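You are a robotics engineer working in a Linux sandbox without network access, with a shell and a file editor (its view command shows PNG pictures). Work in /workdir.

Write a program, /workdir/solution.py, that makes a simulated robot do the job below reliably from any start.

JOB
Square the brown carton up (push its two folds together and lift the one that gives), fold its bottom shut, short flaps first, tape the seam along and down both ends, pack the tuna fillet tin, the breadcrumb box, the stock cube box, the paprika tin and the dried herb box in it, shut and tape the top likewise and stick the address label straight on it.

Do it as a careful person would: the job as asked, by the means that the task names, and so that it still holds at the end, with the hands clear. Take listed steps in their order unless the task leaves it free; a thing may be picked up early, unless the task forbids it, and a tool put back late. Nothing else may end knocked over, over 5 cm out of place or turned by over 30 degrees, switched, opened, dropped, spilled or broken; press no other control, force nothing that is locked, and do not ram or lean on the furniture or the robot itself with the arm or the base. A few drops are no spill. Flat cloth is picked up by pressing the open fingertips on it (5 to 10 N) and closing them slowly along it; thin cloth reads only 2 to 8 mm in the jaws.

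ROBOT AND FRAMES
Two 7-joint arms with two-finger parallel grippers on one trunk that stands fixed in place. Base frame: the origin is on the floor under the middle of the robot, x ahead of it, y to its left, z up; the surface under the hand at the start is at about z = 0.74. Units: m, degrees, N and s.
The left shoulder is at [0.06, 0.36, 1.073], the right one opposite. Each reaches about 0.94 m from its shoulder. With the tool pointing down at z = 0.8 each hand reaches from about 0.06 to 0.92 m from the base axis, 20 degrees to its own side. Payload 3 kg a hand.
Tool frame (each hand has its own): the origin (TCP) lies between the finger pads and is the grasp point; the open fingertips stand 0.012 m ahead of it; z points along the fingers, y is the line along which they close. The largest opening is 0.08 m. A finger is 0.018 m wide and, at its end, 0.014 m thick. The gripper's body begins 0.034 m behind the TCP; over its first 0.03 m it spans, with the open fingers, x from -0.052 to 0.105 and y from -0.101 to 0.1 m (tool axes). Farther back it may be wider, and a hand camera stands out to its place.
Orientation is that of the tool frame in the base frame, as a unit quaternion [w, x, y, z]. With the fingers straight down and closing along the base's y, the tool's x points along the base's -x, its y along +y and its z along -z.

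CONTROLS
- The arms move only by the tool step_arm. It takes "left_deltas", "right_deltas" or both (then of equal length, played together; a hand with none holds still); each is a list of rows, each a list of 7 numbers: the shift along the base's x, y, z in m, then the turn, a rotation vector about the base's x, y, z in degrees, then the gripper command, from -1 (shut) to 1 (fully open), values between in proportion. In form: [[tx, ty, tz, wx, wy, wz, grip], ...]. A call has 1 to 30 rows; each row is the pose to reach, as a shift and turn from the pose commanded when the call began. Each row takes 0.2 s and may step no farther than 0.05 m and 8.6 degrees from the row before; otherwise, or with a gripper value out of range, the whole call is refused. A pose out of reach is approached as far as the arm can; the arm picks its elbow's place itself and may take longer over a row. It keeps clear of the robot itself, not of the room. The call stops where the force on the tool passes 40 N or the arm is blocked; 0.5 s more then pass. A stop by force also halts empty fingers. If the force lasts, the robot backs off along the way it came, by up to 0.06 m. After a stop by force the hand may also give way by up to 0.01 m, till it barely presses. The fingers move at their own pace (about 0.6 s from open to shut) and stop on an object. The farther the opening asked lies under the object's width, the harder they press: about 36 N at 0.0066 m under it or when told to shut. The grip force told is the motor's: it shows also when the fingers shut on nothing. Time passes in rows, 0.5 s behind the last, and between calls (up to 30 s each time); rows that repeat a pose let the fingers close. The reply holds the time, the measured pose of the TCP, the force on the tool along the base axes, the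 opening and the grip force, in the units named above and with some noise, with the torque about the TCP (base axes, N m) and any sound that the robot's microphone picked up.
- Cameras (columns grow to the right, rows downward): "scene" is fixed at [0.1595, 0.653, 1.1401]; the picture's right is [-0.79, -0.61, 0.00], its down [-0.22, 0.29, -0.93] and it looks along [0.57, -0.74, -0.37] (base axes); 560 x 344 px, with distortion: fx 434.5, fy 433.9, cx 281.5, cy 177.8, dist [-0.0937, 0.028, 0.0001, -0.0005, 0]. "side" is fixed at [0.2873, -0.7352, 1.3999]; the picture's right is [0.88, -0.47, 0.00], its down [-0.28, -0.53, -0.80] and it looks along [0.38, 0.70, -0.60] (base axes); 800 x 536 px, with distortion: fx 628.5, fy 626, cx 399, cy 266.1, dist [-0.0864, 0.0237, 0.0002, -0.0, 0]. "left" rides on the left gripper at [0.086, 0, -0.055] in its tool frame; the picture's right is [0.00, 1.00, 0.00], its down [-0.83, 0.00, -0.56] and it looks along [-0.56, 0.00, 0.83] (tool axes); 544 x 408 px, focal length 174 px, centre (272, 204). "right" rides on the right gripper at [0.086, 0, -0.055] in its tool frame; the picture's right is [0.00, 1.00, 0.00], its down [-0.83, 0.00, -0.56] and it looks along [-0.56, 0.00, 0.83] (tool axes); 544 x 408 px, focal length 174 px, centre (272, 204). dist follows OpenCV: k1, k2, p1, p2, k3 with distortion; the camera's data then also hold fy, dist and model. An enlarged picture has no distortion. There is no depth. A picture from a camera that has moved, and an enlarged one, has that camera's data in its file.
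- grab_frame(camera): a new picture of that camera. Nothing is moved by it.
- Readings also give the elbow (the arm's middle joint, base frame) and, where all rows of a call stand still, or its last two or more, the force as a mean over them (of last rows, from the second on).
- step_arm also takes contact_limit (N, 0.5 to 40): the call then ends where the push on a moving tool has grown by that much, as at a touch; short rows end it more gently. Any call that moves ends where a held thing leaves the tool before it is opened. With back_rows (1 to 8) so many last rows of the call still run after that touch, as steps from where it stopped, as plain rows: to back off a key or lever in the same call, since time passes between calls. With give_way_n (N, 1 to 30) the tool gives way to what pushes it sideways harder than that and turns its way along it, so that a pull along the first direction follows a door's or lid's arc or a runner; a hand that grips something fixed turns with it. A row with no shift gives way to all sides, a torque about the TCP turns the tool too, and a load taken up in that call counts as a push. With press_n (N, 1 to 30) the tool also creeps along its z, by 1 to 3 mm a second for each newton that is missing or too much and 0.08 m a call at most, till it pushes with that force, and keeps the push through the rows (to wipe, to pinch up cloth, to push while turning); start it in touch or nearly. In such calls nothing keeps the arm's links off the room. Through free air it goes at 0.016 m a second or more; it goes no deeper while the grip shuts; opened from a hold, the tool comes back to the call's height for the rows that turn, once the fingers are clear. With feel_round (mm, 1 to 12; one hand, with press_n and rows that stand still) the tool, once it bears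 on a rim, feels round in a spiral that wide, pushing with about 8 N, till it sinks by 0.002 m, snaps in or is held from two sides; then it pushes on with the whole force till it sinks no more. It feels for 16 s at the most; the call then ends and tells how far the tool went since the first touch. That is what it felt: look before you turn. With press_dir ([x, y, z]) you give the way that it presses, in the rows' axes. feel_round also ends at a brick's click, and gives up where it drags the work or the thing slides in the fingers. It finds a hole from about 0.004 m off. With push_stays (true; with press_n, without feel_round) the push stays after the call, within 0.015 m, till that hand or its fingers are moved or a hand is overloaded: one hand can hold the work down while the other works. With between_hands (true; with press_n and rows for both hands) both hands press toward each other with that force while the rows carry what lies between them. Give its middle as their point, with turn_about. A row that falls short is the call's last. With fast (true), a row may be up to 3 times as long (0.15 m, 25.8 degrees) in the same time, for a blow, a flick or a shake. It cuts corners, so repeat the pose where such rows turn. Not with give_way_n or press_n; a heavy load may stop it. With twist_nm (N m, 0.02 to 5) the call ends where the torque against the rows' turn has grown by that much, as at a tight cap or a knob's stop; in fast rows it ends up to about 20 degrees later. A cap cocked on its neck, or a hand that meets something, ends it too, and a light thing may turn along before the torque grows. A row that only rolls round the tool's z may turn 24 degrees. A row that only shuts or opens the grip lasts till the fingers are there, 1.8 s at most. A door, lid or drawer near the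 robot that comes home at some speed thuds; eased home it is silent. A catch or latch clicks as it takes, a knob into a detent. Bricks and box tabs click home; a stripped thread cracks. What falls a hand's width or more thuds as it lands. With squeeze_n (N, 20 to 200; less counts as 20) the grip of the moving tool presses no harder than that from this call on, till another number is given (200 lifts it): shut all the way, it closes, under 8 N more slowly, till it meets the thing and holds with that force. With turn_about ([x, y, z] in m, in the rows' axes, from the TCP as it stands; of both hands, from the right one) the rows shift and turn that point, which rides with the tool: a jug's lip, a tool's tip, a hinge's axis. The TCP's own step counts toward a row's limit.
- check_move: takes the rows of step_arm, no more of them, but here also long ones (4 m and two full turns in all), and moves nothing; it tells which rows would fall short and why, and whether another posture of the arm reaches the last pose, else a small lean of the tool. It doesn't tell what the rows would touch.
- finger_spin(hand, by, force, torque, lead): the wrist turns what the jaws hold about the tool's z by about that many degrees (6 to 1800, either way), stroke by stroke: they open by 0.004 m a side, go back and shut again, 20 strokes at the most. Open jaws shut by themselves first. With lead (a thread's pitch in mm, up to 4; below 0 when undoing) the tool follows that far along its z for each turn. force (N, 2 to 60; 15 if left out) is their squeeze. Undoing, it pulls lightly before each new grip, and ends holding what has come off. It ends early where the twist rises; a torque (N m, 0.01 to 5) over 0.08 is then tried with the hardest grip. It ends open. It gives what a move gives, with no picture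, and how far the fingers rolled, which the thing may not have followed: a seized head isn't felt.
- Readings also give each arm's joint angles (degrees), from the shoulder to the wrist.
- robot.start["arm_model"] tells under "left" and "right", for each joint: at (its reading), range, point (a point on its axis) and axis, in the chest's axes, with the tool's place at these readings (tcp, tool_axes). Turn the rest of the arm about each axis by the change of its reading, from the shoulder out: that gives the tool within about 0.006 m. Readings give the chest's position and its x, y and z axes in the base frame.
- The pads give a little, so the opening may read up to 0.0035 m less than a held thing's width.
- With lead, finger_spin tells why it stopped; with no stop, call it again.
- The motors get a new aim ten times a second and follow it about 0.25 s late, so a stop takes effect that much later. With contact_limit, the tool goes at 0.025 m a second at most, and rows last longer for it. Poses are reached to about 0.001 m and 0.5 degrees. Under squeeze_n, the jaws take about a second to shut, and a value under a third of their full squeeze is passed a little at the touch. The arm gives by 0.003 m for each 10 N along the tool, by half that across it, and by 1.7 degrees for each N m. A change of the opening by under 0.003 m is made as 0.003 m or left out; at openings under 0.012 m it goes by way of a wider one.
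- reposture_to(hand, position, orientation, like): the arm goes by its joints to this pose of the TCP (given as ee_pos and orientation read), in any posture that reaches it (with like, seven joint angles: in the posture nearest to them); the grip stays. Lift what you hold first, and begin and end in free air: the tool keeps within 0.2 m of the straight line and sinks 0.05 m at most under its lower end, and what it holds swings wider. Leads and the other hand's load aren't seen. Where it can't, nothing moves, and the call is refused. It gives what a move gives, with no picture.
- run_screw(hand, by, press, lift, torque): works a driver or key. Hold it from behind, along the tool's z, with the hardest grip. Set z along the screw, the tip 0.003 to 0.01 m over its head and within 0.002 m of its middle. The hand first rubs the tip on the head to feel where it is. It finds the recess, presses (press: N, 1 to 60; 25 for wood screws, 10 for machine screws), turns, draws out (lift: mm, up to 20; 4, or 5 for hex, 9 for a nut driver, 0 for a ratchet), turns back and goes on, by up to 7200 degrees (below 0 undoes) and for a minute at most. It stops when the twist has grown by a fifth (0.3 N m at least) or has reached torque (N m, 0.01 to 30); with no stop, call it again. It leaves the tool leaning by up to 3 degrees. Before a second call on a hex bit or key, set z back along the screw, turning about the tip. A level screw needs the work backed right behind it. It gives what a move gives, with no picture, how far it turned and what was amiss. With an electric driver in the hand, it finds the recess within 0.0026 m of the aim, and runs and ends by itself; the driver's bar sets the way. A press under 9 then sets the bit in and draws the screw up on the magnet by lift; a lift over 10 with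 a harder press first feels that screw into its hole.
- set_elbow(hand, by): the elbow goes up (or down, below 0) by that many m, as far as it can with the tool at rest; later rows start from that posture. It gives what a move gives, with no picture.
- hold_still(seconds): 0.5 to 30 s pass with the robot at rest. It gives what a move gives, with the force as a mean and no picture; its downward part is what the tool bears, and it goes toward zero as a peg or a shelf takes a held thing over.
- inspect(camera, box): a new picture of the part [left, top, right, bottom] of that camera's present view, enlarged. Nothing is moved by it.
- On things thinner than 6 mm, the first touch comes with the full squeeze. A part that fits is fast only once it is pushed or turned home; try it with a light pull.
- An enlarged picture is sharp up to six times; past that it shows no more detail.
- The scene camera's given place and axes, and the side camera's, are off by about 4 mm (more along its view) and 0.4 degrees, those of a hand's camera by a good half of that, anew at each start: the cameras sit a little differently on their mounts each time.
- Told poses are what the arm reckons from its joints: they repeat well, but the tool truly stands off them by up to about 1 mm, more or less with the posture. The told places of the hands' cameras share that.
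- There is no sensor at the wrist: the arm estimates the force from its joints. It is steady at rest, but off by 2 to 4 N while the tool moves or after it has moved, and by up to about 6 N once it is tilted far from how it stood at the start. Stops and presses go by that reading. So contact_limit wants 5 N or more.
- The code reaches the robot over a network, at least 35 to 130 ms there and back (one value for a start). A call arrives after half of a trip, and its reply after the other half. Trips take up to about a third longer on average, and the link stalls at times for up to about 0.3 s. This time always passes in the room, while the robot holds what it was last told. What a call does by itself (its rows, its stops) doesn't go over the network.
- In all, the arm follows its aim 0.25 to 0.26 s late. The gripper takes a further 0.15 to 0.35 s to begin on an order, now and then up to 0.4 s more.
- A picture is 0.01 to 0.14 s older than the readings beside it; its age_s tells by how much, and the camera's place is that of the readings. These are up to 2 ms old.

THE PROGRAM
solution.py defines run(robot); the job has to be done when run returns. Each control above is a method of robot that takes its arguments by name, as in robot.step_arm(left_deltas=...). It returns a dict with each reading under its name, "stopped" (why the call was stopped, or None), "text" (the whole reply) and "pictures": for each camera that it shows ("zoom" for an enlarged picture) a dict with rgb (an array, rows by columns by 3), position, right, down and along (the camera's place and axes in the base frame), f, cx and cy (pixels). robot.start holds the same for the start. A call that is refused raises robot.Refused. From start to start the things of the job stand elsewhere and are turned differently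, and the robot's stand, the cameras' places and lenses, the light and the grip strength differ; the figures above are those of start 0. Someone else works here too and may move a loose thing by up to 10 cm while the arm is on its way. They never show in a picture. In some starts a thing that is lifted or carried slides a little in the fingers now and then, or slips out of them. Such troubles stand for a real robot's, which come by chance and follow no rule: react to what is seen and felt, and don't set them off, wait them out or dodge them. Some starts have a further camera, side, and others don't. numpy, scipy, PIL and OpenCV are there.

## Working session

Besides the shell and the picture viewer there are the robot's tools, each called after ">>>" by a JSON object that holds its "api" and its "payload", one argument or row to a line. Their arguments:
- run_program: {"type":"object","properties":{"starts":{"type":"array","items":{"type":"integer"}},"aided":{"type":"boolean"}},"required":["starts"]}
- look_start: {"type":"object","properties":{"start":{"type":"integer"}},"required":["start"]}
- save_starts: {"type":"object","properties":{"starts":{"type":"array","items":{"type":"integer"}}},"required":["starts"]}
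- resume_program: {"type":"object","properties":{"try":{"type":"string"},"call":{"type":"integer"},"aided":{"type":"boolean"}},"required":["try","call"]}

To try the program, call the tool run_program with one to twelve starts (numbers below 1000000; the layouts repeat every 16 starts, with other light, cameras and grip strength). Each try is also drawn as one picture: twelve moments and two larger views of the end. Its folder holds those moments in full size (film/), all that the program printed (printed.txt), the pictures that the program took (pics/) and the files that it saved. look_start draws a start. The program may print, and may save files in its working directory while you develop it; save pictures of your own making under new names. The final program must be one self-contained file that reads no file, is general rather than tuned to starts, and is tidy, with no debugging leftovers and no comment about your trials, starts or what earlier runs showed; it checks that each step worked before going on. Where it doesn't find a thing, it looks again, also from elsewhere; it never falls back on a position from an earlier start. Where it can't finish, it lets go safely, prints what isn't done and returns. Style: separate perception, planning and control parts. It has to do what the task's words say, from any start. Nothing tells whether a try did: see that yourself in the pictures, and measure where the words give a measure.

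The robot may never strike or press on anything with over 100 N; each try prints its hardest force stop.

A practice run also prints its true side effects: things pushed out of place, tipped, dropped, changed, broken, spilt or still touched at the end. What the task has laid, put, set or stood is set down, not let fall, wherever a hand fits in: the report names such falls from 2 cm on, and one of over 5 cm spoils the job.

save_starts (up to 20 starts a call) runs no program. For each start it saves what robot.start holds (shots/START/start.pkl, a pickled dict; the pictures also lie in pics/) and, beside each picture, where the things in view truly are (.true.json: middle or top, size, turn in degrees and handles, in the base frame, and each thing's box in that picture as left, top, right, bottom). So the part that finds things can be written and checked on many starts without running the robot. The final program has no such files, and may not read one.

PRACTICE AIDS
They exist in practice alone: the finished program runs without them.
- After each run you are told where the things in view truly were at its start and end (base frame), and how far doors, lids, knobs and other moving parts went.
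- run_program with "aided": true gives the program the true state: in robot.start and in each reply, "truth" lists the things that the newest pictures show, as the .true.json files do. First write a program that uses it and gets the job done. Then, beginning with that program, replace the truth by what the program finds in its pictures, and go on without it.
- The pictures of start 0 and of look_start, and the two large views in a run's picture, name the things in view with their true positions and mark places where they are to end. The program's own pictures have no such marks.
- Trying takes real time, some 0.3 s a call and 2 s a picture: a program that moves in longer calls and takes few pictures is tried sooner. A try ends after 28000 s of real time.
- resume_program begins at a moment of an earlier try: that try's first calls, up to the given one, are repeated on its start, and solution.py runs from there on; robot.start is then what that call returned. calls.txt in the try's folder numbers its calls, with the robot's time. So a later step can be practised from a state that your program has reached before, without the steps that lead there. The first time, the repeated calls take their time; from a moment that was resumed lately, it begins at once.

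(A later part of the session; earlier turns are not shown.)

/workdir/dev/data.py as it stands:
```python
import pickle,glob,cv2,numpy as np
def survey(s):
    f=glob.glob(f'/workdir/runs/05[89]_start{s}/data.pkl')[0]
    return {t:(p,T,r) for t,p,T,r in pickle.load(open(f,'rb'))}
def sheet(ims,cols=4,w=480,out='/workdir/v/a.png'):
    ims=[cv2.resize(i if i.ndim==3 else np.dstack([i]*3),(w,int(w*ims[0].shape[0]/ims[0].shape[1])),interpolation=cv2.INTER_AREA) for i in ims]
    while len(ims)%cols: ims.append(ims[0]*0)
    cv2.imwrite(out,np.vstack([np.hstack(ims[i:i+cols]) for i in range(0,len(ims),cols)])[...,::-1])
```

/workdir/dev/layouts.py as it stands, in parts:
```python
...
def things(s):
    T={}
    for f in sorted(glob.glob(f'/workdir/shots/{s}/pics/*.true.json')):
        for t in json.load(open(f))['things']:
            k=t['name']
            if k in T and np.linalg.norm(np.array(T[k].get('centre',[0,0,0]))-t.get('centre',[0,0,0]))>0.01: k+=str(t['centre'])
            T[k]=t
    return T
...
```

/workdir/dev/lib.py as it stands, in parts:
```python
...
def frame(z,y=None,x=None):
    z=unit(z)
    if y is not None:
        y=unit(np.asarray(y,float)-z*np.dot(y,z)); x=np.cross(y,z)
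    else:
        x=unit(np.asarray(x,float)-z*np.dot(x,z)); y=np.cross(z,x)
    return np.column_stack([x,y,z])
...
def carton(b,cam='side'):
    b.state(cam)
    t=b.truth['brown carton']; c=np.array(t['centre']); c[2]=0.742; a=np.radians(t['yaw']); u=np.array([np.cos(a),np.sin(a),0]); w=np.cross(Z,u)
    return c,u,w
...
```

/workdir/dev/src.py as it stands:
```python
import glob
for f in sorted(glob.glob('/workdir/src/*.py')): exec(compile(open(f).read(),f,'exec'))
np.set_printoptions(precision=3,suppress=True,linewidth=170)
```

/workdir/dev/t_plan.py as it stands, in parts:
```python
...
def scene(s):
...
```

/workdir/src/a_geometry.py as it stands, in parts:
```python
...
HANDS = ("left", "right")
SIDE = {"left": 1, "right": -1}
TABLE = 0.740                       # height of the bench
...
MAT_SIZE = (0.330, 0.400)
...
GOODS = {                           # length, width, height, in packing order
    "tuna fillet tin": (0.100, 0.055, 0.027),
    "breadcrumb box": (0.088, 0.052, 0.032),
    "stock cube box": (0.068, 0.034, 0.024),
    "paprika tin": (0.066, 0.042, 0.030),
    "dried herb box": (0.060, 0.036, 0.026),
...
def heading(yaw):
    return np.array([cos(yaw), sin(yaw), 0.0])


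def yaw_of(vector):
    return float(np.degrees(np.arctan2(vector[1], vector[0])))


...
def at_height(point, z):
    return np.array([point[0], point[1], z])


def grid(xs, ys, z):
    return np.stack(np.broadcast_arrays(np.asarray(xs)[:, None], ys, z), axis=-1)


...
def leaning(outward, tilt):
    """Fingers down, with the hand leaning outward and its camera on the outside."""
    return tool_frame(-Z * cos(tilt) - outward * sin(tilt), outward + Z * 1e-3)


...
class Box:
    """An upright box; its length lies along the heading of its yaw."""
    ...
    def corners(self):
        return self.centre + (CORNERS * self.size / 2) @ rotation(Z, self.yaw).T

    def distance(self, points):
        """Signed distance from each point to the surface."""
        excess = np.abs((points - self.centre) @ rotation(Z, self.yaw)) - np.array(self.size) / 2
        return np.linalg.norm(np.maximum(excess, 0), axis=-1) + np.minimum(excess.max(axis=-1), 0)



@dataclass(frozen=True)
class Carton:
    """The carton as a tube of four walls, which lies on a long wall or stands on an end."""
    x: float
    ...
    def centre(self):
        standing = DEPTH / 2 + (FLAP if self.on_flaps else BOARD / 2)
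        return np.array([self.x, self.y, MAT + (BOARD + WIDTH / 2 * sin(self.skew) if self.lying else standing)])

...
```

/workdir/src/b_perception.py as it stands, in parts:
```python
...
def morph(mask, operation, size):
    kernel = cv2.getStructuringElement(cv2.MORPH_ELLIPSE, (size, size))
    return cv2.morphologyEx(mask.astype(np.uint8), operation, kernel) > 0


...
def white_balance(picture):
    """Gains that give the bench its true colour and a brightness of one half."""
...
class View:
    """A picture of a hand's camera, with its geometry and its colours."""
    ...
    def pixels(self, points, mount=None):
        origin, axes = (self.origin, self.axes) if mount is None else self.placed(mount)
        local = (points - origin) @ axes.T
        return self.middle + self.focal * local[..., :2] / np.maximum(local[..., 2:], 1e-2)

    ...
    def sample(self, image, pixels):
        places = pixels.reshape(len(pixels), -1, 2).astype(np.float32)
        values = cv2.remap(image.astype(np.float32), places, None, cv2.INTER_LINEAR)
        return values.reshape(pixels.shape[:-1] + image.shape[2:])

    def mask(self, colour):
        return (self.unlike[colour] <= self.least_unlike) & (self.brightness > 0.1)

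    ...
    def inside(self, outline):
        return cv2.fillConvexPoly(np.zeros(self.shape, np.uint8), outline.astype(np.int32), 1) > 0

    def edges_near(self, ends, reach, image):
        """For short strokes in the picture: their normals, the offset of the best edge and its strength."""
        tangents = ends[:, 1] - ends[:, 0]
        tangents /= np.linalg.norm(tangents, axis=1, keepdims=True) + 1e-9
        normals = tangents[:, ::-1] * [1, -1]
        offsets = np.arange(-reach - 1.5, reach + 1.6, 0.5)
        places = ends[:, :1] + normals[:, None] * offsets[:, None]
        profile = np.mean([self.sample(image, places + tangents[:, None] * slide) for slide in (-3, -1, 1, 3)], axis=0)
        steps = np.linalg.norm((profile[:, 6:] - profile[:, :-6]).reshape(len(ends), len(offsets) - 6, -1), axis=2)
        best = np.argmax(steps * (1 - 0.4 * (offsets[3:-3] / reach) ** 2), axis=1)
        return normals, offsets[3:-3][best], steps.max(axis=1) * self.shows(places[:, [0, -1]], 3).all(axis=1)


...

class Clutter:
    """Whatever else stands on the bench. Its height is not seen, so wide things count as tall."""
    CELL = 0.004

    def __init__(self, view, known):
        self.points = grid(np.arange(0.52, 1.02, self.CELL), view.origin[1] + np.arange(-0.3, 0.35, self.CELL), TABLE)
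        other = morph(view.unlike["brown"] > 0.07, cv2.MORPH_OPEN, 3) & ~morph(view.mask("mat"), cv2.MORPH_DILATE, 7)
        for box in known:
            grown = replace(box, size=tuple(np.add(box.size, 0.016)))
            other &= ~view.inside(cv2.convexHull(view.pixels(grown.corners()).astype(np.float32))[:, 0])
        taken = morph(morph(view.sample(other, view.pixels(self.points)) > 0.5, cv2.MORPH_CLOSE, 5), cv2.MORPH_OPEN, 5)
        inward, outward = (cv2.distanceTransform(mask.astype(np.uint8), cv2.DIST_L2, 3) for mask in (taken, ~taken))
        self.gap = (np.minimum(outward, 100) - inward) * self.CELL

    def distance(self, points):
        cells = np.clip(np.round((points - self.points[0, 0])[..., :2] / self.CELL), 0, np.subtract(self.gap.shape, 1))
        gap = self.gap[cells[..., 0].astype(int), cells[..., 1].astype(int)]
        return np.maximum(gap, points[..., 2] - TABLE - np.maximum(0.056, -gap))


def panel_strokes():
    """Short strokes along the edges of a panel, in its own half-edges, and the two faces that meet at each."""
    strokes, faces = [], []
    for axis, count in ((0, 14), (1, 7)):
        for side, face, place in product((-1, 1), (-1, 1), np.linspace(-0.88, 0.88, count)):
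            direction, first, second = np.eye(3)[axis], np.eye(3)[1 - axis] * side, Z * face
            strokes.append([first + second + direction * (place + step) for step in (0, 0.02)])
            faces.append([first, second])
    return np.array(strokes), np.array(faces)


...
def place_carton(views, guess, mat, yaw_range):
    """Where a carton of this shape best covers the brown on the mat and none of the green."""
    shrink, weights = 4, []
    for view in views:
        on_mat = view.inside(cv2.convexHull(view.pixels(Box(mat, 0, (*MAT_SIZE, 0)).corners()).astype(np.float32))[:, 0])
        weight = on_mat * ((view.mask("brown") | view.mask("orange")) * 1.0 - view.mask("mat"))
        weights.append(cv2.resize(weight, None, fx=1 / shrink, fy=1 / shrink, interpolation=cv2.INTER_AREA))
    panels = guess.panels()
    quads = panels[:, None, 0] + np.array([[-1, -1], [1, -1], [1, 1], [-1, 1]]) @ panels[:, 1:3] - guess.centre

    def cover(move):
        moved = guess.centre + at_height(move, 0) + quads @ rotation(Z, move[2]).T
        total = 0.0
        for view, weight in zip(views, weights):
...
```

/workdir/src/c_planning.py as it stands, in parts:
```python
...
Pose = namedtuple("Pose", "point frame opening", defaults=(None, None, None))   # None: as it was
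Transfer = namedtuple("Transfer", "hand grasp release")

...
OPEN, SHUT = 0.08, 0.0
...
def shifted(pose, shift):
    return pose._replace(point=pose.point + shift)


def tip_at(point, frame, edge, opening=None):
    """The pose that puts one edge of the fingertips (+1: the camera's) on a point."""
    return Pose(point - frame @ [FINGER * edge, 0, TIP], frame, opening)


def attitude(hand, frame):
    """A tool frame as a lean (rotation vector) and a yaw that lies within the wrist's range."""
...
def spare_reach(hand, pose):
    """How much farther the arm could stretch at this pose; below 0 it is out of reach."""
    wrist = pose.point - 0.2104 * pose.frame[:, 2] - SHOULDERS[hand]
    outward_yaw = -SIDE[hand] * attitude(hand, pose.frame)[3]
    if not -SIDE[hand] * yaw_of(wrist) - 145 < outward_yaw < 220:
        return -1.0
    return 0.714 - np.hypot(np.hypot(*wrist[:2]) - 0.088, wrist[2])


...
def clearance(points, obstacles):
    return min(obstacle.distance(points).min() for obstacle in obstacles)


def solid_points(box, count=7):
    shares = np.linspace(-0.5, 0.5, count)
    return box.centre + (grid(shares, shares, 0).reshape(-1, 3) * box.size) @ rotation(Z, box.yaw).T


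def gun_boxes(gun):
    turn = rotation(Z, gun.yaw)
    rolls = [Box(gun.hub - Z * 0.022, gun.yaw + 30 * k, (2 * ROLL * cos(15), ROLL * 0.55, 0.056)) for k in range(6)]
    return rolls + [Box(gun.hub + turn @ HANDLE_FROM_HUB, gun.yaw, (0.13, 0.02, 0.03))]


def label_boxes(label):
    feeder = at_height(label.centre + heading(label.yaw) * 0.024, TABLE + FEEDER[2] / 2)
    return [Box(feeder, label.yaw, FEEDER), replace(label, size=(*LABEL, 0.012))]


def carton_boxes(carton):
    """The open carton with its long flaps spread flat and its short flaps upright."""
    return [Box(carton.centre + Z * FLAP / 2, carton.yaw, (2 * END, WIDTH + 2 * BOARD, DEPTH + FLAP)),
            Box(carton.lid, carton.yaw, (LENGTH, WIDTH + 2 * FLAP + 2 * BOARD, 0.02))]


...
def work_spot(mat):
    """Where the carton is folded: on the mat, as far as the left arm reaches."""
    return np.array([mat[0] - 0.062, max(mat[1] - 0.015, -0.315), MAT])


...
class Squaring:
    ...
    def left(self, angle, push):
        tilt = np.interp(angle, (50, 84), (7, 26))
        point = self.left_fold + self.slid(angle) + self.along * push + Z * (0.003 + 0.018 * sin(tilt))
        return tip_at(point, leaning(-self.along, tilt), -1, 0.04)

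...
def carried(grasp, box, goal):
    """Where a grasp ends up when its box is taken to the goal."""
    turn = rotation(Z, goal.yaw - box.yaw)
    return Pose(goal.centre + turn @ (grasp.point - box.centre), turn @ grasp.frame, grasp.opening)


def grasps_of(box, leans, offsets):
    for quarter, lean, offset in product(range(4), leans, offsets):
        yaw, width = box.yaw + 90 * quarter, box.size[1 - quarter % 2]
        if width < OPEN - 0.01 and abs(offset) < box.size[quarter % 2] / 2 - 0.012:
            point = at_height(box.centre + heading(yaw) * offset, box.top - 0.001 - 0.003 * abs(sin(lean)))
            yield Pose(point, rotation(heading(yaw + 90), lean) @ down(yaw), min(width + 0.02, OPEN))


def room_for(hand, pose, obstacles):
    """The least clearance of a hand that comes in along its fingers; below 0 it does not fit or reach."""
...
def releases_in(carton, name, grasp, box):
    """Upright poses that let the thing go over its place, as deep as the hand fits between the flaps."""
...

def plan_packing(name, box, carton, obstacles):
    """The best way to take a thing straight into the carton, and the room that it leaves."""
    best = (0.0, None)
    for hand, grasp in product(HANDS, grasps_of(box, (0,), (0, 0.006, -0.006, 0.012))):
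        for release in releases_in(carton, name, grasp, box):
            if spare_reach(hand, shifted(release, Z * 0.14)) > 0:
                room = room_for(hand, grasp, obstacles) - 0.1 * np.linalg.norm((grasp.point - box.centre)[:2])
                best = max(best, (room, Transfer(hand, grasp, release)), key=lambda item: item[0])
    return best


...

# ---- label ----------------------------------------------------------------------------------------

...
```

```bash
cd /workdir/dev; cat > t_draw.py <<'EOF'
from t_plan import *
import cv2
ims=[]
for s in range(16):
    goods,gun,label,mat,fixed=scene(s)
    im=np.full((330,480,3),255,np.uint8); P=lambda p:(int(440-(p[1]-mat[1])*700),int(325-(p[0]-0.5)*700))
    def draw(b,col,t=''):
        c=b.corners()[[0,2,6,4]]; cv2.polylines(im,[np.array([P(x) for x in c])],True,col,1)
        if t: cv2.putText(im,t,(P(b.centre)[0]-15,P(b.centre)[1]+4),0,0.45,col)
    for n,b in goods.items(): draw(b,(0,0,200),n[:5] if n[0]!='d' else 'herb')
    for b in label_boxes(label): draw(b,(200,0,0))
    for b in fixed[-3:]: draw(b,(0,150,0))
    w=work_spot(mat); up=Carton(w[0],w[1],0,92.5)
    for b in carton_boxes(up): draw(b,(120,60,0))
    cv2.putText(im,str(s),(5,20),0,0.7,(0,0,0)); im[:2]=0; im[:,:2]=0; ims.append(im)
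sheet(ims,4,480)
EOF
python t_draw.py
```

```text
(no output)
```

View /workdir/v/a.png

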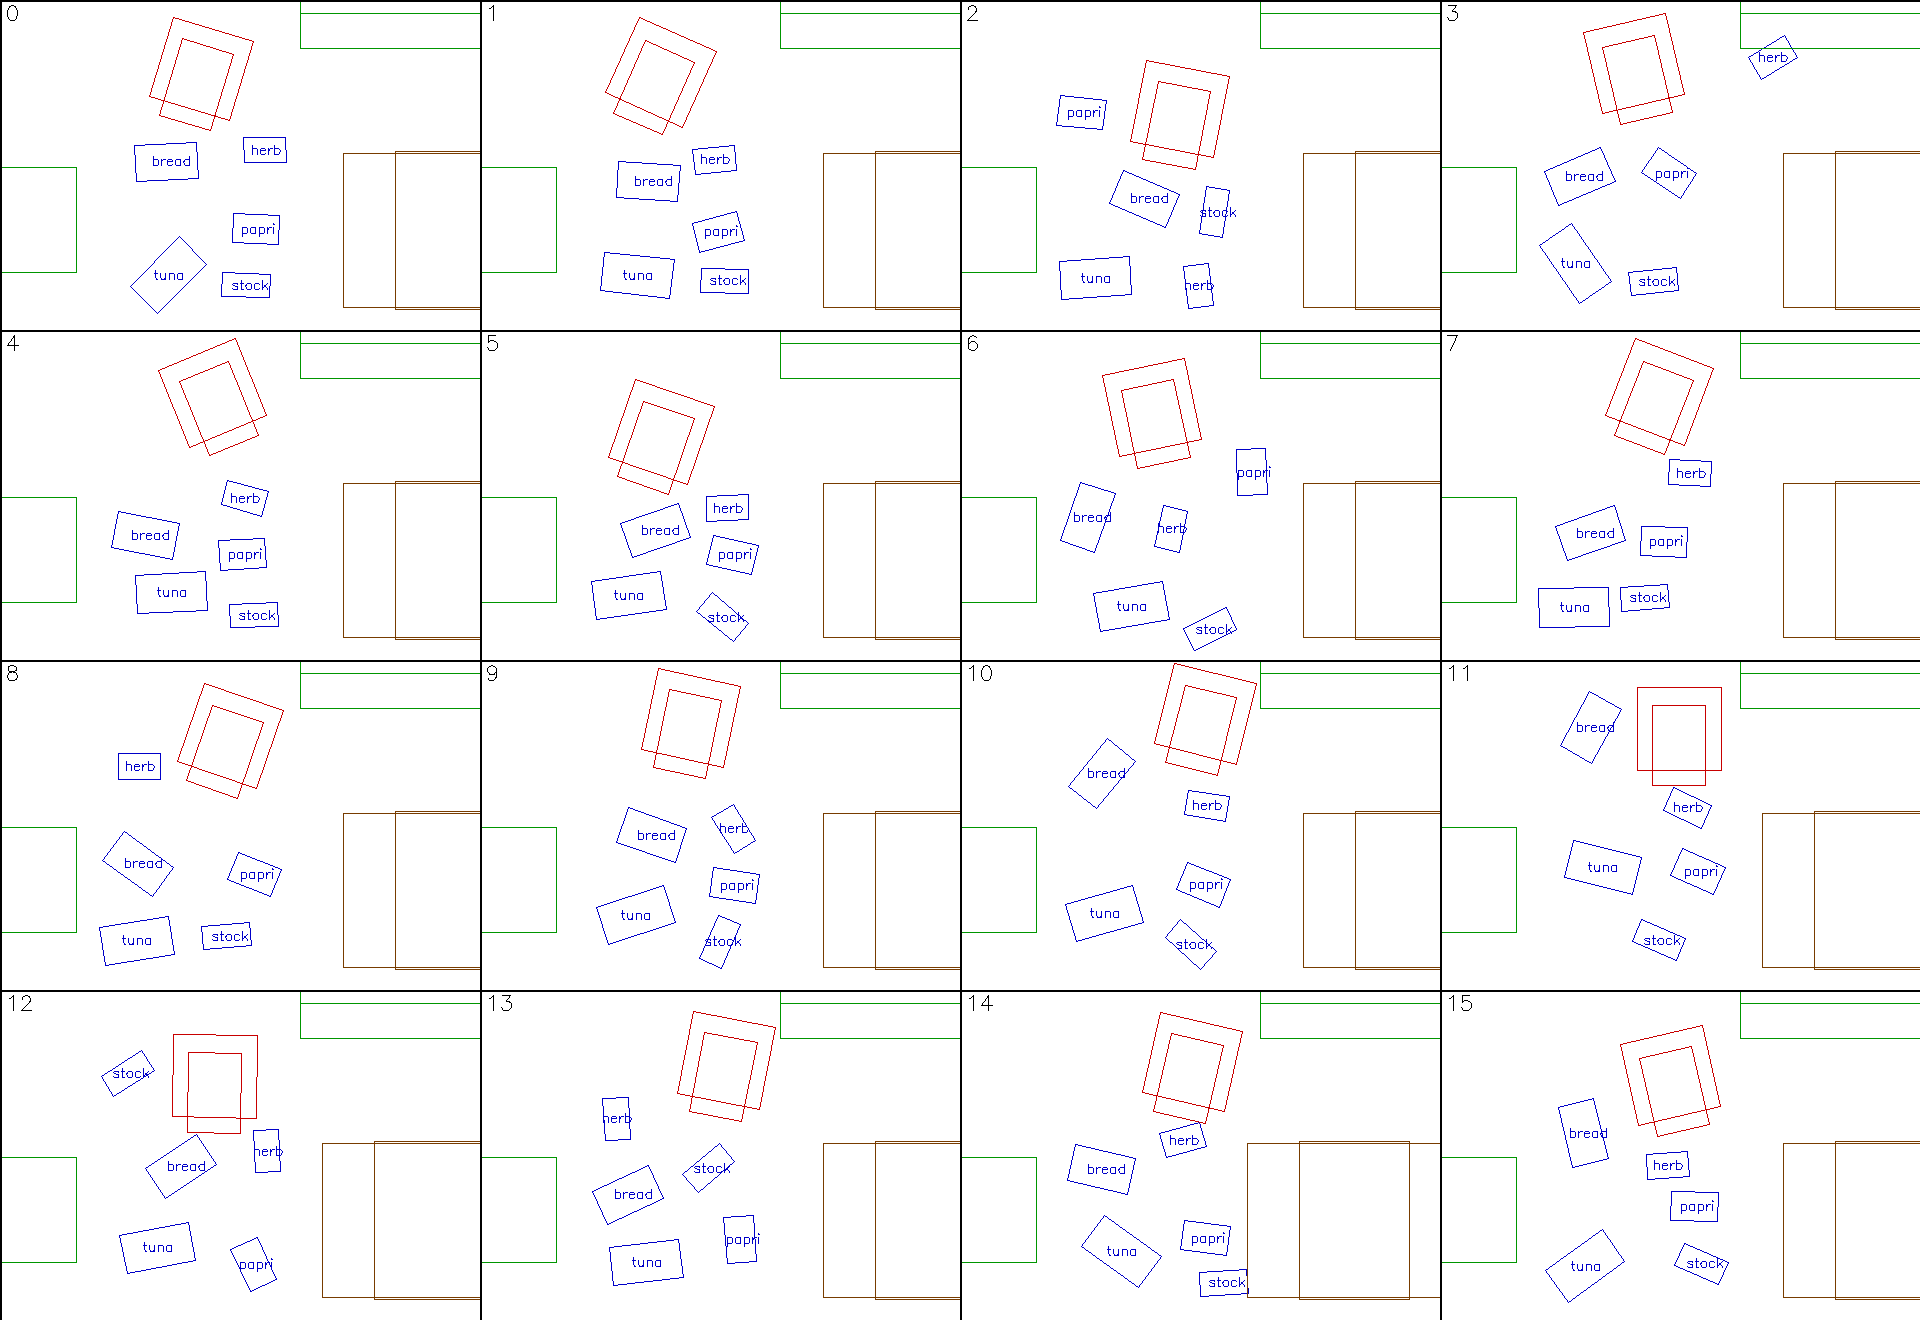

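```bash
cd /workdir/dev; python - <<'EOF'
from data import *
from layouts import things
D=survey(3)
for t,(p,T,r) in D.items(): print(t,p['rgb'].shape,np.round(p['position'],3),np.round(p['along'],2),round(p['f']))
T=things(3)
for k,t in T.items(): print(k,t.get('centre'),t.get('size'),t.get('yaw'),t.get('tilt'))
EOF
cat t_goods.py
```

```text
wide_left (408, 544, 3) [0.514 0.139 1.105] [ 0.56  0.   -0.83] 174
fingers_left (408, 544, 3) [0.514 0.139 1.105] [ 0.56  0.   -0.83] 349
wide_right (408, 544, 3) [ 0.514 -0.321  1.104] [ 0.56  0.   -0.83] 174
fingers_right (408, 544, 3) [ 0.514 -0.321  1.104] [ 0.56  0.   -0.83] 349
flat (408, 544, 3) [ 0.514 -0.321  1.104] [ 0.56  0.   -0.83] 357
goods (408, 544, 3) [0.514 0.139 1.104] [ 0.56  0.   -0.83] 361
gun (408, 544, 3) [ 0.574 -0.651  1.034] [ 0.56  0.   -0.83] 386
label (408, 544, 3) [0.615 0.066 1.054] [ 0.56  0.   -0.83] 645
goods2 (408, 544, 3) [0.615 0.066 1.054] [ 0.56  0.   -0.83] 174
brown carton [0.683, -0.232, 0.744] [0.22, 0.091, 0.004] -100.0 0
tuna fillet tin [0.588, 0.155, 0.753] [0.1, 0.055, 0.027] 34.0 0
brown carton inside None [0.208, 0.138] -100.0 None
breadcrumb box [0.712, 0.149, 0.756] [0.088, 0.052, 0.032] -67.0 0
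stock cube box [0.562, 0.043, 0.752] [0.068, 0.034, 0.024] -84.0 0
paprika tin [0.717, 0.021, 0.755] [0.066, 0.042, 0.03] -124.0 0
dried herb box [0.882, -0.127, 0.754] [0.06, 0.036, 0.026] -59.0 3
address label [0.85, 0.066, 0.815] [0.076, 0.114, 0.0] -77.0 0
slim sweet corn tuna can [0.688, 0.263, 0.768] [0.053, 0.053, 0.056] -65.0 0
slim hot pepper tuna can [0.605, 0.263, 0.768] [0.053, 0.053, 0.056] -65.0 0
slim sweet pepper tuna can [0.771, 0.263, 0.768] [0.053, 0.053, 0.056] -125.0 0
brown carton back bottom flap [0.575, -0.365, 0.753] None None None
slim sweet pepper tuna can[0.688, 0.345, 0.768] [0.688, 0.345, 0.768] [0.053, 0.053, 0.056] -45.0 0
slim sweet corn tuna can[0.605, 0.345, 0.768] [0.605, 0.345, 0.768] [0.053, 0.053, 0.056] -125.0 0
brown carton right bottom flap [0.572, -0.401, 0.746] None None None
brown carton front bottom flap [0.6, -0.218, 0.744] None None None
from data import *
from layouts import things
exec(open('../src/a_geometry.py').read()); exec(open('../src/b_perception.py').read())
np.set_printoptions(precision=1,suppress=True)
import time
for s in range(16):
    D=survey(s); T=things(s); G={h:white_balance(D['wide_'+h][0]) for h in HANDS}; V=lambda t,h,m=np.zeros(6):View(D[t][0],G[h],m)
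    for t in D:
        for x in D[t][1].values(): T.setdefault(x['name'],x)
    mat=find_mat(V('wide_right','right')); t0=time.time()
    M,mat2=calibrate_mounts([V('wide_right','right'),V('wide_left','left'),V('flat','right')],['right','left','right'],mat)
    print(s,mat*1000,mat2*1000,{h:np.r_[M[h][:3]*1000,M[h][3:]] for h in M},round(time.time()-t0,2))
    for tag in('goods','goods2'):
        v=V(tag,'left',M['left']); print('    ',end='')
        for n in GOODS:
            b=find_good(v,n)
            print(n[:4],None if b is None else ((b.centre-T[n]['centre'])[:2]*1000,round(wrap(b.yaw-T[n]['yaw'],180))),end=' | ')
        print()
    print('    ',end='')
    for tag in('wide_right','gun'):
        g=find_gun(V(tag,'right',M['right'])); t=T['red tape gun']
        print('gun',None if g is None else ((g.centre-t['centre']-rotation(Z,t['yaw'])@[0.04,0.009,0])[:2]*1000,round(g.yaw-t['yaw'],1)),end=' ')
    for tag in('goods','label','goods2'):
        g=find_label(V(tag,'left',M['left']),0.815); t=T['address label']
        print('label',None if g is None else ((g.centre-t['centre'])[:2]*1000,round(g.yaw-t['yaw']-90,1)),end=' ')
    print()
```

```bash
cd /workdir/dev; cat > t_clut.py <<'EOF'
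from t_plan import *
ims=[]
for s in map(int,sys.argv[1:]):
    goods,gun,label,mat,fixed=scene(s); D=survey(s); G=white_balance(D['wide_left'][0]); v=View(D['goods2'][0],G,np.zeros(6))
    c=Clutter(v,list(goods.values())+label_boxes(label)+[Box(at_height(mat,MAT),0,(0.4,0.5,0.01))])
    im=D['goods2'][0]['rgb'].copy(); ims.append(im.copy())
    for p in v.pixels(c.points[c.gap<0]): cv2.circle(im,(int(p[0]),int(p[1])),1,(255,0,255),-1)
    ims.append(im)
sheet(ims,4,480)
EOF
python t_clut.py 3 0 7 11 14 12
```

```text
(no output)
```

View /workdir/v/a.png

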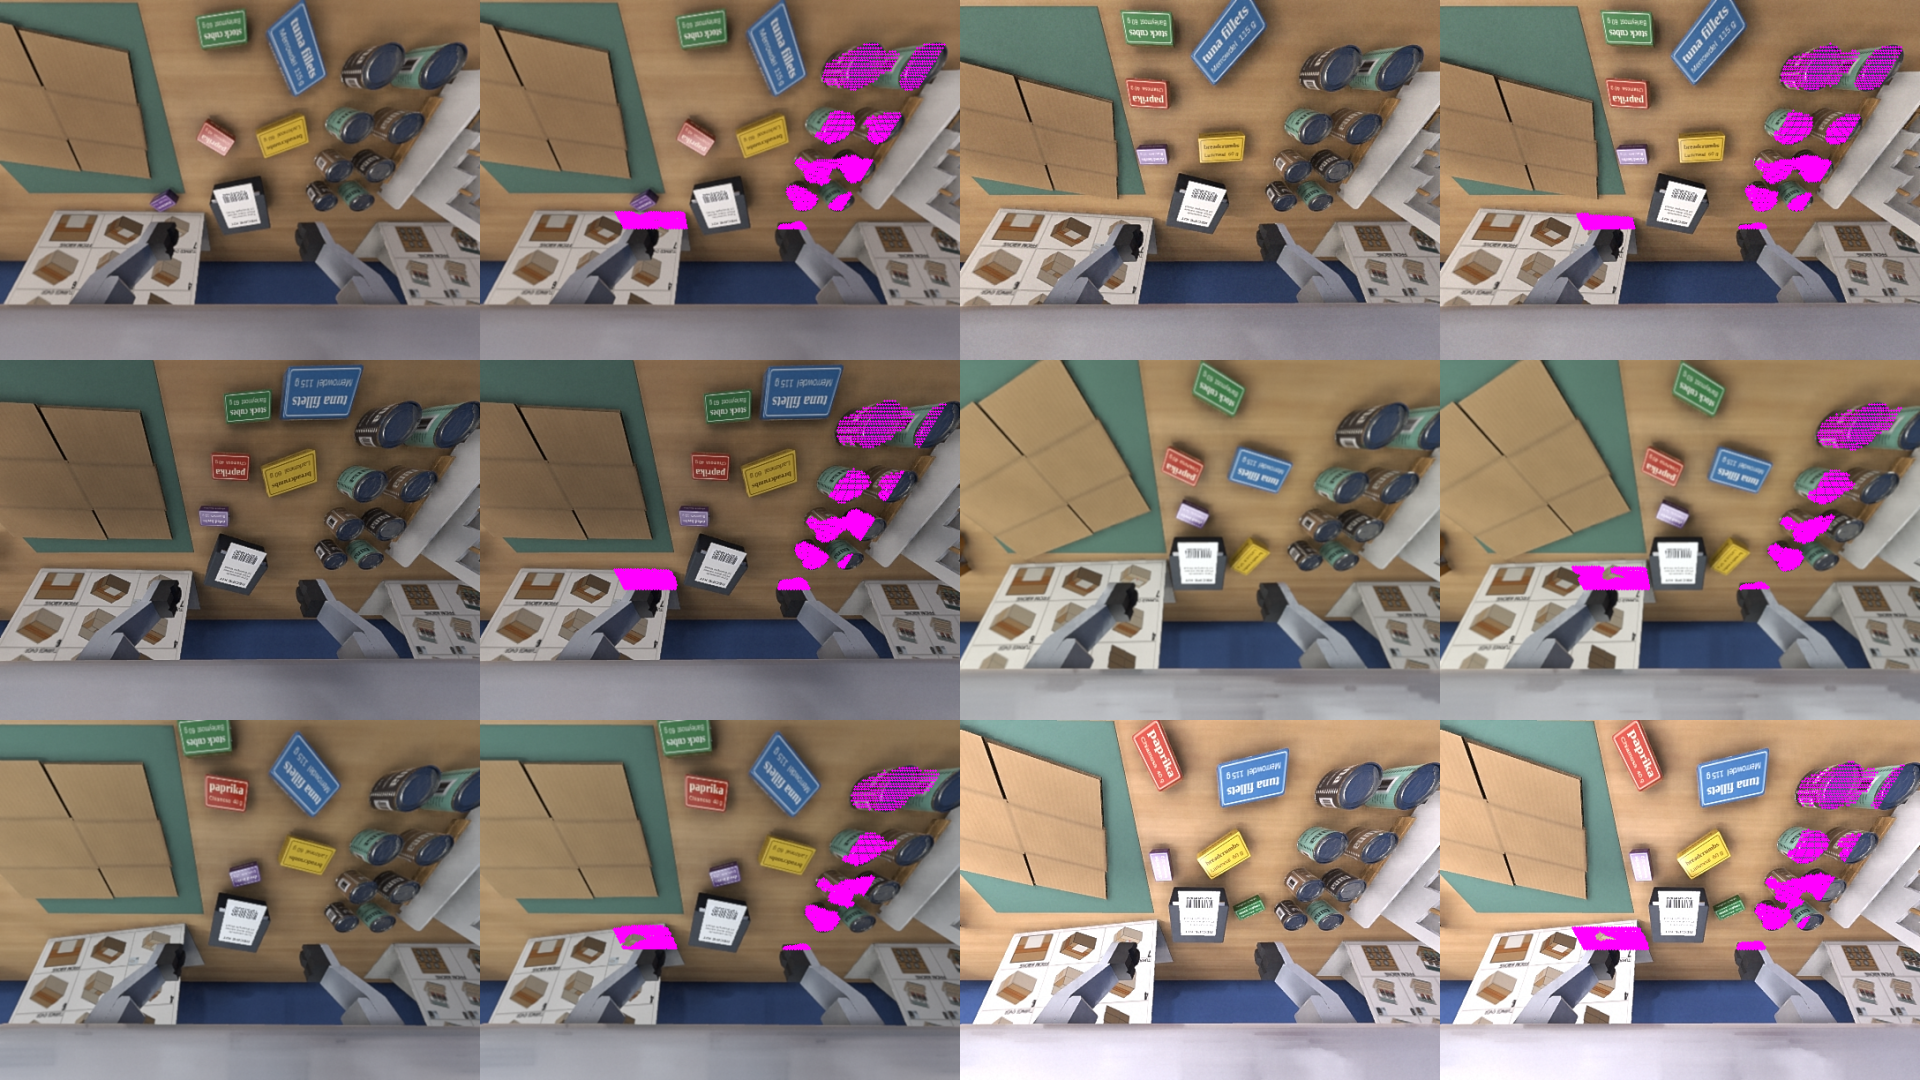

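```bash
cd /workdir && python - <<'EOF'
import re
p='src/b_perception.py'; s=open(p).read()
a=s.index('class Clutter:'); b=s.index('def panel_strokes')
s=s[:a]+'''class Clutter:
    """Whatever else stands on the bench. Its height is not seen, so wide things count as tall."""
    CELL = 0.004

    def __init__(self, view, known):
        self.points = grid(np.arange(0.52, 0.98, self.CELL), view.origin[1] + np.arange(-0.3, 0.35, self.CELL), TABLE)
        other = morph((view.unlike["brown"] > 0.07) | (view.brightness < 0.24), cv2.MORPH_OPEN, 3)
        for box in known:
            other &= ~view.covered(replace(box, size=tuple(np.add(box.size, 0.016))))
        other = morph(other, cv2.MORPH_CLOSE, 9)
        taken = np.all([view.sample(other, view.pixels(self.points + Z * height)) > 0.5 for height in (0.01, 0.025)], axis=0)
        taken = morph(taken, cv2.MORPH_OPEN, 5)
        inward, outward = (cv2.distanceTransform(mask.astype(np.uint8), cv2.DIST_L2, 3) for mask in (taken, ~taken))
        self.gap = (np.minimum(outward, 100) - inward) * self.CELL

    def distance(self, points):
        cells = np.clip(np.round((points - self.points[0, 0])[..., :2] / self.CELL), 0, np.subtract(self.gap.shape, 1))
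        gap = self.gap[cells[..., 0].astype(int), cells[..., 1].astype(int)]
        return np.maximum(gap, points[..., 2] - TABLE - np.maximum(0.056, -gap))


'''+s[b:]
s=s.replace('''    def edges_near(self''','''    def covered(self, box):
        """The part of the picture that a box takes up."""
        return self.inside(cv2.convexHull(self.pixels(box.corners()).astype(np.float32))[:, 0])

    def edges_near(self''')
s=s.replace('''        on_mat = view.inside(cv2.convexHull(view.pixels(Box(mat, 0, (*MAT_SIZE, 0)).corners()).astype(np.float32))[:, 0])
        weight = on_mat * (''','''        weight = view.covered(mat_box(mat)) * (''')
open(p,'w').write(s)
p='src/a_geometry.py'; s=open(p).read()
s=s.replace('''np.minimum(excess.max(axis=-1), 0)


''','''np.minimum(excess.max(axis=-1), 0)


def mat_box(middle):
    return Box(middle, 0, (*MAT_SIZE, 0))

''')
open(p,'w').write(s)
p='src/c_planning.py'; s=open(p).read()
s=s.replace('''    if not -SIDE[hand] * yaw_of(wrist) - 145 < outward_yaw < 220:''','''    if pose.frame[2, 2] < -0.5 and not -SIDE[hand] * yaw_of(wrist) - 145 < outward_yaw < 220:''')
s=s.replace("min(width + 0.02, OPEN))","width + 0.014)")
a=s.index('def plan_packing'); b=s.index('# ---- label')
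s=s[:a]+'''def best_of(plans):
    """The plan that leaves the most room, if any leaves some."""
    return max((plan for plan in plans if plan.room > 0), key=lambda plan: plan.room, default=None)


def packings(name, box, carton, obstacles):
    """Ways to take a thing straight into the carton."""
    for hand, grasp in product(HANDS, grasps_of(box, (0,), (0, 0.006, -0.006, 0.012))):
        for release in releases_in(carton, name, grasp, box):
            if spare_reach(hand, shifted(release, Z * 0.14)) > 0:
                off_centre = np.linalg.norm((grasp.point - box.centre)[:2])
                yield Transfer(room_for(hand, grasp, obstacles) - 0.1 * off_centre, hand, grasp, release)


def ranked(poses, obstacles):
    """Those of these poses that a hand can take, roomy and upright ones first."""
    rated = [(room_for(hand, pose, obstacles) - 0.02 * (1 + pose.frame[2, 2]), hand, pose)
             for pose in poses for hand in HANDS]
    return sorted((entry for entry in rated if entry[0] > 0), key=lambda entry: -entry[0])


def relays(name, box, carton, obstacles):
    """Ways to set a thing down on a free spot from where it can be packed."""
    grasps = ranked(grasps_of(box, (0, 18, -18, 35, -35), (0, 0.012, -0.012)), obstacles)[:12]
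    spots = [replace(box, centre=at_height([x, y], box.centre[2]), yaw=yaw) for yaw in (0, 90)
             for x in np.arange(0.565, 0.8, 0.03) for y in carton.y + np.arange(0.2, 0.5, 0.03)]
    spots = sorted(spots, key=lambda spot: -min(clearance(solid_points(spot, 3), obstacles), 0.06))
    for spot in spots[:40] if grasps else ():
        onward = best_of(packings(name, spot, carton, obstacles))
        if onward and clearance(solid_points(spot), obstacles) > 0.012:
            for (room, hand, grasp), half_turn in product(grasps, (0, 180)):
                release = carried(grasp, box, replace(spot, yaw=spot.yaw + half_turn))
                yield Transfer(min(room, onward.room, room_for(hand, release, obstacles)), hand, grasp, release)


def drags(box, obstacles):
    """Ways to slide a thing, under the fingertips, to where it can be grasped."""
    presses = ranked((tip_at(at_height(box.centre, box.top), leaning(heading(yaw), tilt), np.sign(tilt), SHUT)
                      for yaw in range(0, 360, 45) for tilt in (0, 20, -20, 35, -35)), obstacles)[:8]
    least = min(clearance(solid_points(box), obstacles) - 0.002, 0.006)
    for distance, direction in product((0.025, 0.05, 0.08), range(0, 360, 30)) if presses else ():
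        path = np.outer(np.linspace(0.25, 1, 4), heading(direction) * distance)
        goal = replace(box, centre=box.centre + path[-1])
        if goal.centre[0] > 0.555 and clearance(solid_points(box) + path[:, None], obstacles) > least:
            for onward, _, _ in ranked(grasps_of(goal, (0, 18, -18), (0,)), obstacles)[:1]:
                for room, hand, press in presses:
                    rooms = [room, onward] + [room_for(hand, shifted(press, shift), obstacles) for shift in path[1::2]]
                    yield Transfer(min(rooms), hand, press, shifted(press, path[-1]))


def plan_packing(name, box, carton, obstacles):
    """The next move for a thing, as its kind and its poses: the most direct one that leaves fair room."""
    fallback = (None, None)
    for kind, plans in (("pack", packings(name, box, carton, obstacles)), ("relay", relays(name, box, carton, obstacles)),
                        ("drag", drags(box, obstacles))):
        plan = best_of(plans)
        if plan and plan.room > 0.004:
            return kind, plan
        if plan and (fallback[1] is None or plan.room > fallback[1].room):
            fallback = kind, plan
    return fallback


'''+s[b:]
s=s.replace('''namedtuple("Transfer", "hand grasp release")''','''namedtuple("Transfer", "room hand grasp release")''')
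open(p,'w').write(s)
EOF
cd dev; cat > t_pack.py <<'EOF'
from t_plan import *
for s in map(int,sys.argv[1:]) if sys.argv[1:] else range(16):
    goods,gun,label,mat,fixed=scene(s); D=survey(s); G=white_balance(D['wide_left'][0]); v=View(D['goods2'][0],G,np.zeros(6))
    c=Clutter(v,list(goods.values())+label_boxes(label)+[mat_box(mat)])
    w=work_spot(mat); up=Carton(w[0],w[1],0,92.5); left=dict(goods); print(s,end=' ')
    for n in GOODS:
        b=left.pop(n); ob=[c]+gun_boxes(gun)+label_boxes(label)+list(left.values())+carton_boxes(up); t0=time.time(); print(n[:4],end=' ')
        for k in range(4):
            kind,tr=plan_packing(n,b,up,ob)
            if not tr: print('NONE',end=' '); break
            print(f'{kind if kind!="pack" else ""}{tr.room*1000:.0f}{tr.hand[0]}',end=' ')
            if kind=='pack': break
            turn=tr.release.frame@tr.grasp.frame.T
            b=Box(tr.release.point+turn@(b.centre-tr.grasp.point),b.yaw+yaw_of(turn[:,0]),b.size)
            print(f'L{np.degrees(np.arccos(-tr.grasp.frame[2,2])):.0f}>{b.centre[0]:.2f},{b.centre[1]-mat[1]:.2f}',end=' ')
        print(f'({time.time()-t0:.0f}s)' if time.time()-t0>1 else '',end='| ')
    print()
EOF
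time python t_pack.py; python t_clut.py 3 0 7 11 14 12
```

```text
0 tuna 11r | brea drag11l L20>0.65,0.39 12l | stoc 9r | papr 12r | drie 6l | 
1 tuna 11r | brea drag12l L0>0.65,0.39 12r | stoc 9r | papr 12r | drie relay7l L18>0.56,0.21 11r (3s)| 
2 tuna 11r | brea drag11l L20>0.61,0.41 12r | stoc relay9l L0>0.56,0.40 9r (3s)| papr relay12l L0>0.56,0.40 12r (3s)| drie 11r | 
3 tuna 11r | brea relay12l L0>0.66,0.42 12r (2s)| stoc 9r | papr 11r | drie relay7r L18>0.56,0.24 12r (2s)| 
4 tuna drag11l L0>0.57,0.40 11r | brea relay12l L0>0.56,0.40 12r (1s)| stoc 9r | papr 12r | drie 7r | 
5 tuna 9r | brea drag11l L0>0.68,0.46 relay12l L0>0.66,0.40 12r (3s)| stoc 9r | papr 11r | drie relay7l L18>0.56,0.28 11r (3s)| 
6 tuna 11r | brea relay9l L0>0.56,0.42 9r (2s)| stoc 9r | papr drag11r L0>0.79,0.21 11r (4s)| drie 10r | 
7 tuna 11r | brea 12r | stoc 9r | papr 12r | drie drag11l L20>0.72,0.30 11r (4s)| 
8 tuna 11r | brea 9l | stoc 9r | papr 12r | drie 5l | 
9 tuna 11r | brea drag12l L0>0.69,0.40 12r (1s)| stoc 8r | papr 11r | drie 10r | 
10 tuna 11r | brea relay9l L0>0.56,0.42 9r (1s)| stoc 9r | papr 12r | drie relay7l L18>0.56,0.24 11r (2s)| 
11 tuna 11r | brea drag8l L20>0.79,0.41 relay9l L0>0.69,0.39 11r (2s)| stoc 9r | papr 12r | drie drag3l L35>0.74,0.30 relay5l L18>0.56,0.27 11r (3s)| 
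12 tuna 11r | brea relay11r L18>0.56,0.39 12r (2s)| stoc NONE | papr 11r | drie drag2r L20>0.66,0.29 10r (1s)| 
13 tuna 11r | brea 12r | stoc 5r | papr 12r | drie relay11l L0>0.56,0.21 11r (3s)| 
14 tuna 11r | brea 12r | stoc NONE | papr 8r | drie drag4l L35>0.72,0.35 relay4l L18>0.56,0.30 11r (4s)| 
15 tuna 11r | brea drag9l L0>0.68,0.42 8r | stoc 9r | papr 11r | drie relay7l L18>0.56,0.24 11r (2s)| 
real	0m58.290s
user	0m58.292s
sys	0m0.128s
```

```bash
cd /workdir/dev; cat > t_why.py <<'EOF'
from t_plan import *
for s,n in ((12,'stock cube box'),(14,'stock cube box'),(12,'dried herb box')):
    goods,gun,label,mat,fixed=scene(s); D=survey(s); G=white_balance(D['wide_left'][0]); v=View(D['goods2'][0],G,np.zeros(6))
    c=Clutter(v,list(goods.values())+label_boxes(label)+[mat_box(mat)])
    w=work_spot(mat); up=Carton(w[0],w[1],0,92.5); b=goods[n]; print(s,b,up.y)
    ob={'clut':c,'feeder':label_boxes(label)[0],'label':label_boxes(label)[1],'box':carton_boxes(up)[0],'flap':carton_boxes(up)[1],**{k:goods[k] for k in list(GOODS)[list(GOODS).index(n)+1:]}}
    P=[('g',g) for g in grasps_of(b,(0,18,-18,35,-35),(0,0.012,-0.012))]+[('p',tip_at(at_height(b.centre, b.top), leaning(heading(yaw), tilt), np.sign(tilt), SHUT)) for yaw in range(0, 360, 45) for tilt in (0, 20, -20, 35, -35)]
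    R=[]
    for k,g in P:
        for h in HANDS:
            r={o:round(1000*room_for(h,g,[ob[o]])) for o in ob}; R.append((min(r.values()),k,h,attitude(h,g.frame).round(),r))
    for kind in 'gp':
        for r in sorted([r for r in R if r[1]==kind],key=lambda r:-r[0])[:4]: print('  ',*r)
    print('  own clearance',{o:round(1000*clearance(solid_points(b),[ob[o]])) for o in ob})
EOF
python t_why.py; python t_clut.py 3 0 7 11 14 12
```

```text
12 Box(centre=array([0.845, 0.116, 0.752]), yaw=122.0, size=(0.068, 0.034, 0.024)) -0.315
   -9 g left [-15. -10.   0. 122.] {'clut': -3, 'feeder': -9, 'label': 4, 'box': 6, 'flap': 6, 'paprika tin': 6, 'dried herb box': 6}
   -9 g right [ 19. -30.   0. 212.] {'clut': -9, 'feeder': -9, 'label': -9, 'box': -9, 'flap': -9, 'paprika tin': -9, 'dried herb box': -9}
   -9 g left [-15. -10.   0. -58.] {'clut': -8, 'feeder': -9, 'label': 4, 'box': 6, 'flap': 6, 'paprika tin': 6, 'dried herb box': 6}
   -9 g right [ 19. -30.   0.  32.] {'clut': -9, 'feeder': -9, 'label': -9, 'box': -9, 'flap': -9, 'paprika tin': -9, 'dried herb box': -9}
   -3 p left [-35.   0.   0. -90.] {'clut': -3, 'feeder': -3, 'label': -3, 'box': -3, 'flap': -3, 'paprika tin': -3, 'dried herb box': -3}
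   -3 p left [-35.   0.   0.  90.] {'clut': -3, 'feeder': -3, 'label': -3, 'box': -3, 'flap': -3, 'paprika tin': -3, 'dried herb box': -3}
   -9 p left [-20.   0.   0. -90.] {'clut': -9, 'feeder': -9, 'label': -9, 'box': -9, 'flap': -9, 'paprika tin': -9, 'dried herb box': -9}
   -9 p left [-14. -14.   0. -45.] {'clut': -9, 'feeder': 7, 'label': 1, 'box': 12, 'flap': 12, 'paprika tin': 12, 'dried herb box': 12}
  own clearance {'clut': 27, 'feeder': 27, 'label': 75, 'box': 330, 'flap': 272, 'paprika tin': 275, 'dried herb box': 165}
14 Box(centre=array([ 0.546, -0.128,  0.752]), yaw=-86.0, size=(0.068, 0.034, 0.024)) -0.315
   0 g left [-18.  -1.   0. -86.] {'clut': 6, 'feeder': 6, 'label': 6, 'box': 6, 'flap': 6, 'paprika tin': 0, 'dried herb box': 6}
   0 g right [-18.  -1.   0. -86.] {'clut': 6, 'feeder': 6, 'label': 6, 'box': 6, 'flap': 6, 'paprika tin': 0, 'dried herb box': 6}
   0 g left [-35.  -2.   0.  94.] {'clut': 4, 'feeder': 4, 'label': 4, 'box': 4, 'flap': 4, 'paprika tin': 0, 'dried herb box': 4}
   0 g right [-35.  -2.   0.  94.] {'clut': 4, 'feeder': 4, 'label': 4, 'box': 4, 'flap': 4, 'paprika tin': 0, 'dried herb box': 4}
   10 p left [-35.   0.   0. -90.] {'clut': 12, 'feeder': 12, 'label': 12, 'box': 12, 'flap': 10, 'paprika tin': 12, 'dried herb box': 12}
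   10 p right [-35.   0.   0. -90.] {'clut': 12, 'feeder': 12, 'label': 12, 'box': 12, 'flap': 10, 'paprika tin': 12, 'dried herb box': 12}
   7 p left [-35.   0.   0.  90.] {'clut': 12, 'feeder': 12, 'label': 12, 'box': 12, 'flap': 12, 'paprika tin': 7, 'dried herb box': 12}
   7 p right [-35.   0.   0.  90.] {'clut': 12, 'feeder': 12, 'label': 12, 'box': 12, 'flap': 12, 'paprika tin': 7, 'dried herb box': 12}
  own clearance {'clut': 238, 'feeder': 227, 'label': 220, 'box': 73, 'flap': 75, 'paprika tin': 22, 'dried herb box': 170}
12 Box(centre=array([ 0.734, -0.083,  0.753]), yaw=-177.0, size=(0.06, 0.036, 0.026)) -0.315
   -2 g left [   0.   -0.    0. -177.] {'clut': -2, 'feeder': -2, 'label': -2, 'box': -2, 'flap': -2}
   -2 g left [ 0. -0.  0.  3.] {'clut': -2, 'feeder': -2, 'label': -2, 'box': -2, 'flap': -2}
   -7 g right [  0.  -0.   0. 183.] {'clut': 11, 'feeder': -2, 'label': -5, 'box': 11, 'flap': -7}
   -7 g right [  0.  -0.   0. 183.] {'clut': 11, 'feeder': -2, 'label': 5, 'box': 11, 'flap': -7}
   3 p right [ 20.  -0.   0. -90.] {'clut': 12, 'feeder': 9, 'label': 12, 'box': 12, 'flap': 3}
   -2 p right [-35.   0.   0. -90.] {'clut': -2, 'feeder': -2, 'label': -2, 'box': -2, 'flap': -2}
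   -2 p right [-35.   0.   0.  90.] {'clut': -2, 'feeder': -2, 'label': -2, 'box': -2, 'flap': -2}
   -3 p right [  0.   0.   0. -90.] {'clut': 12, 'feeder': -3, 'label': 2, 'box': 12, 'flap': 12}
  own clearance {'clut': 130, 'feeder': 18, 'label': 59, 'box': 134, 'flap': 94}
```

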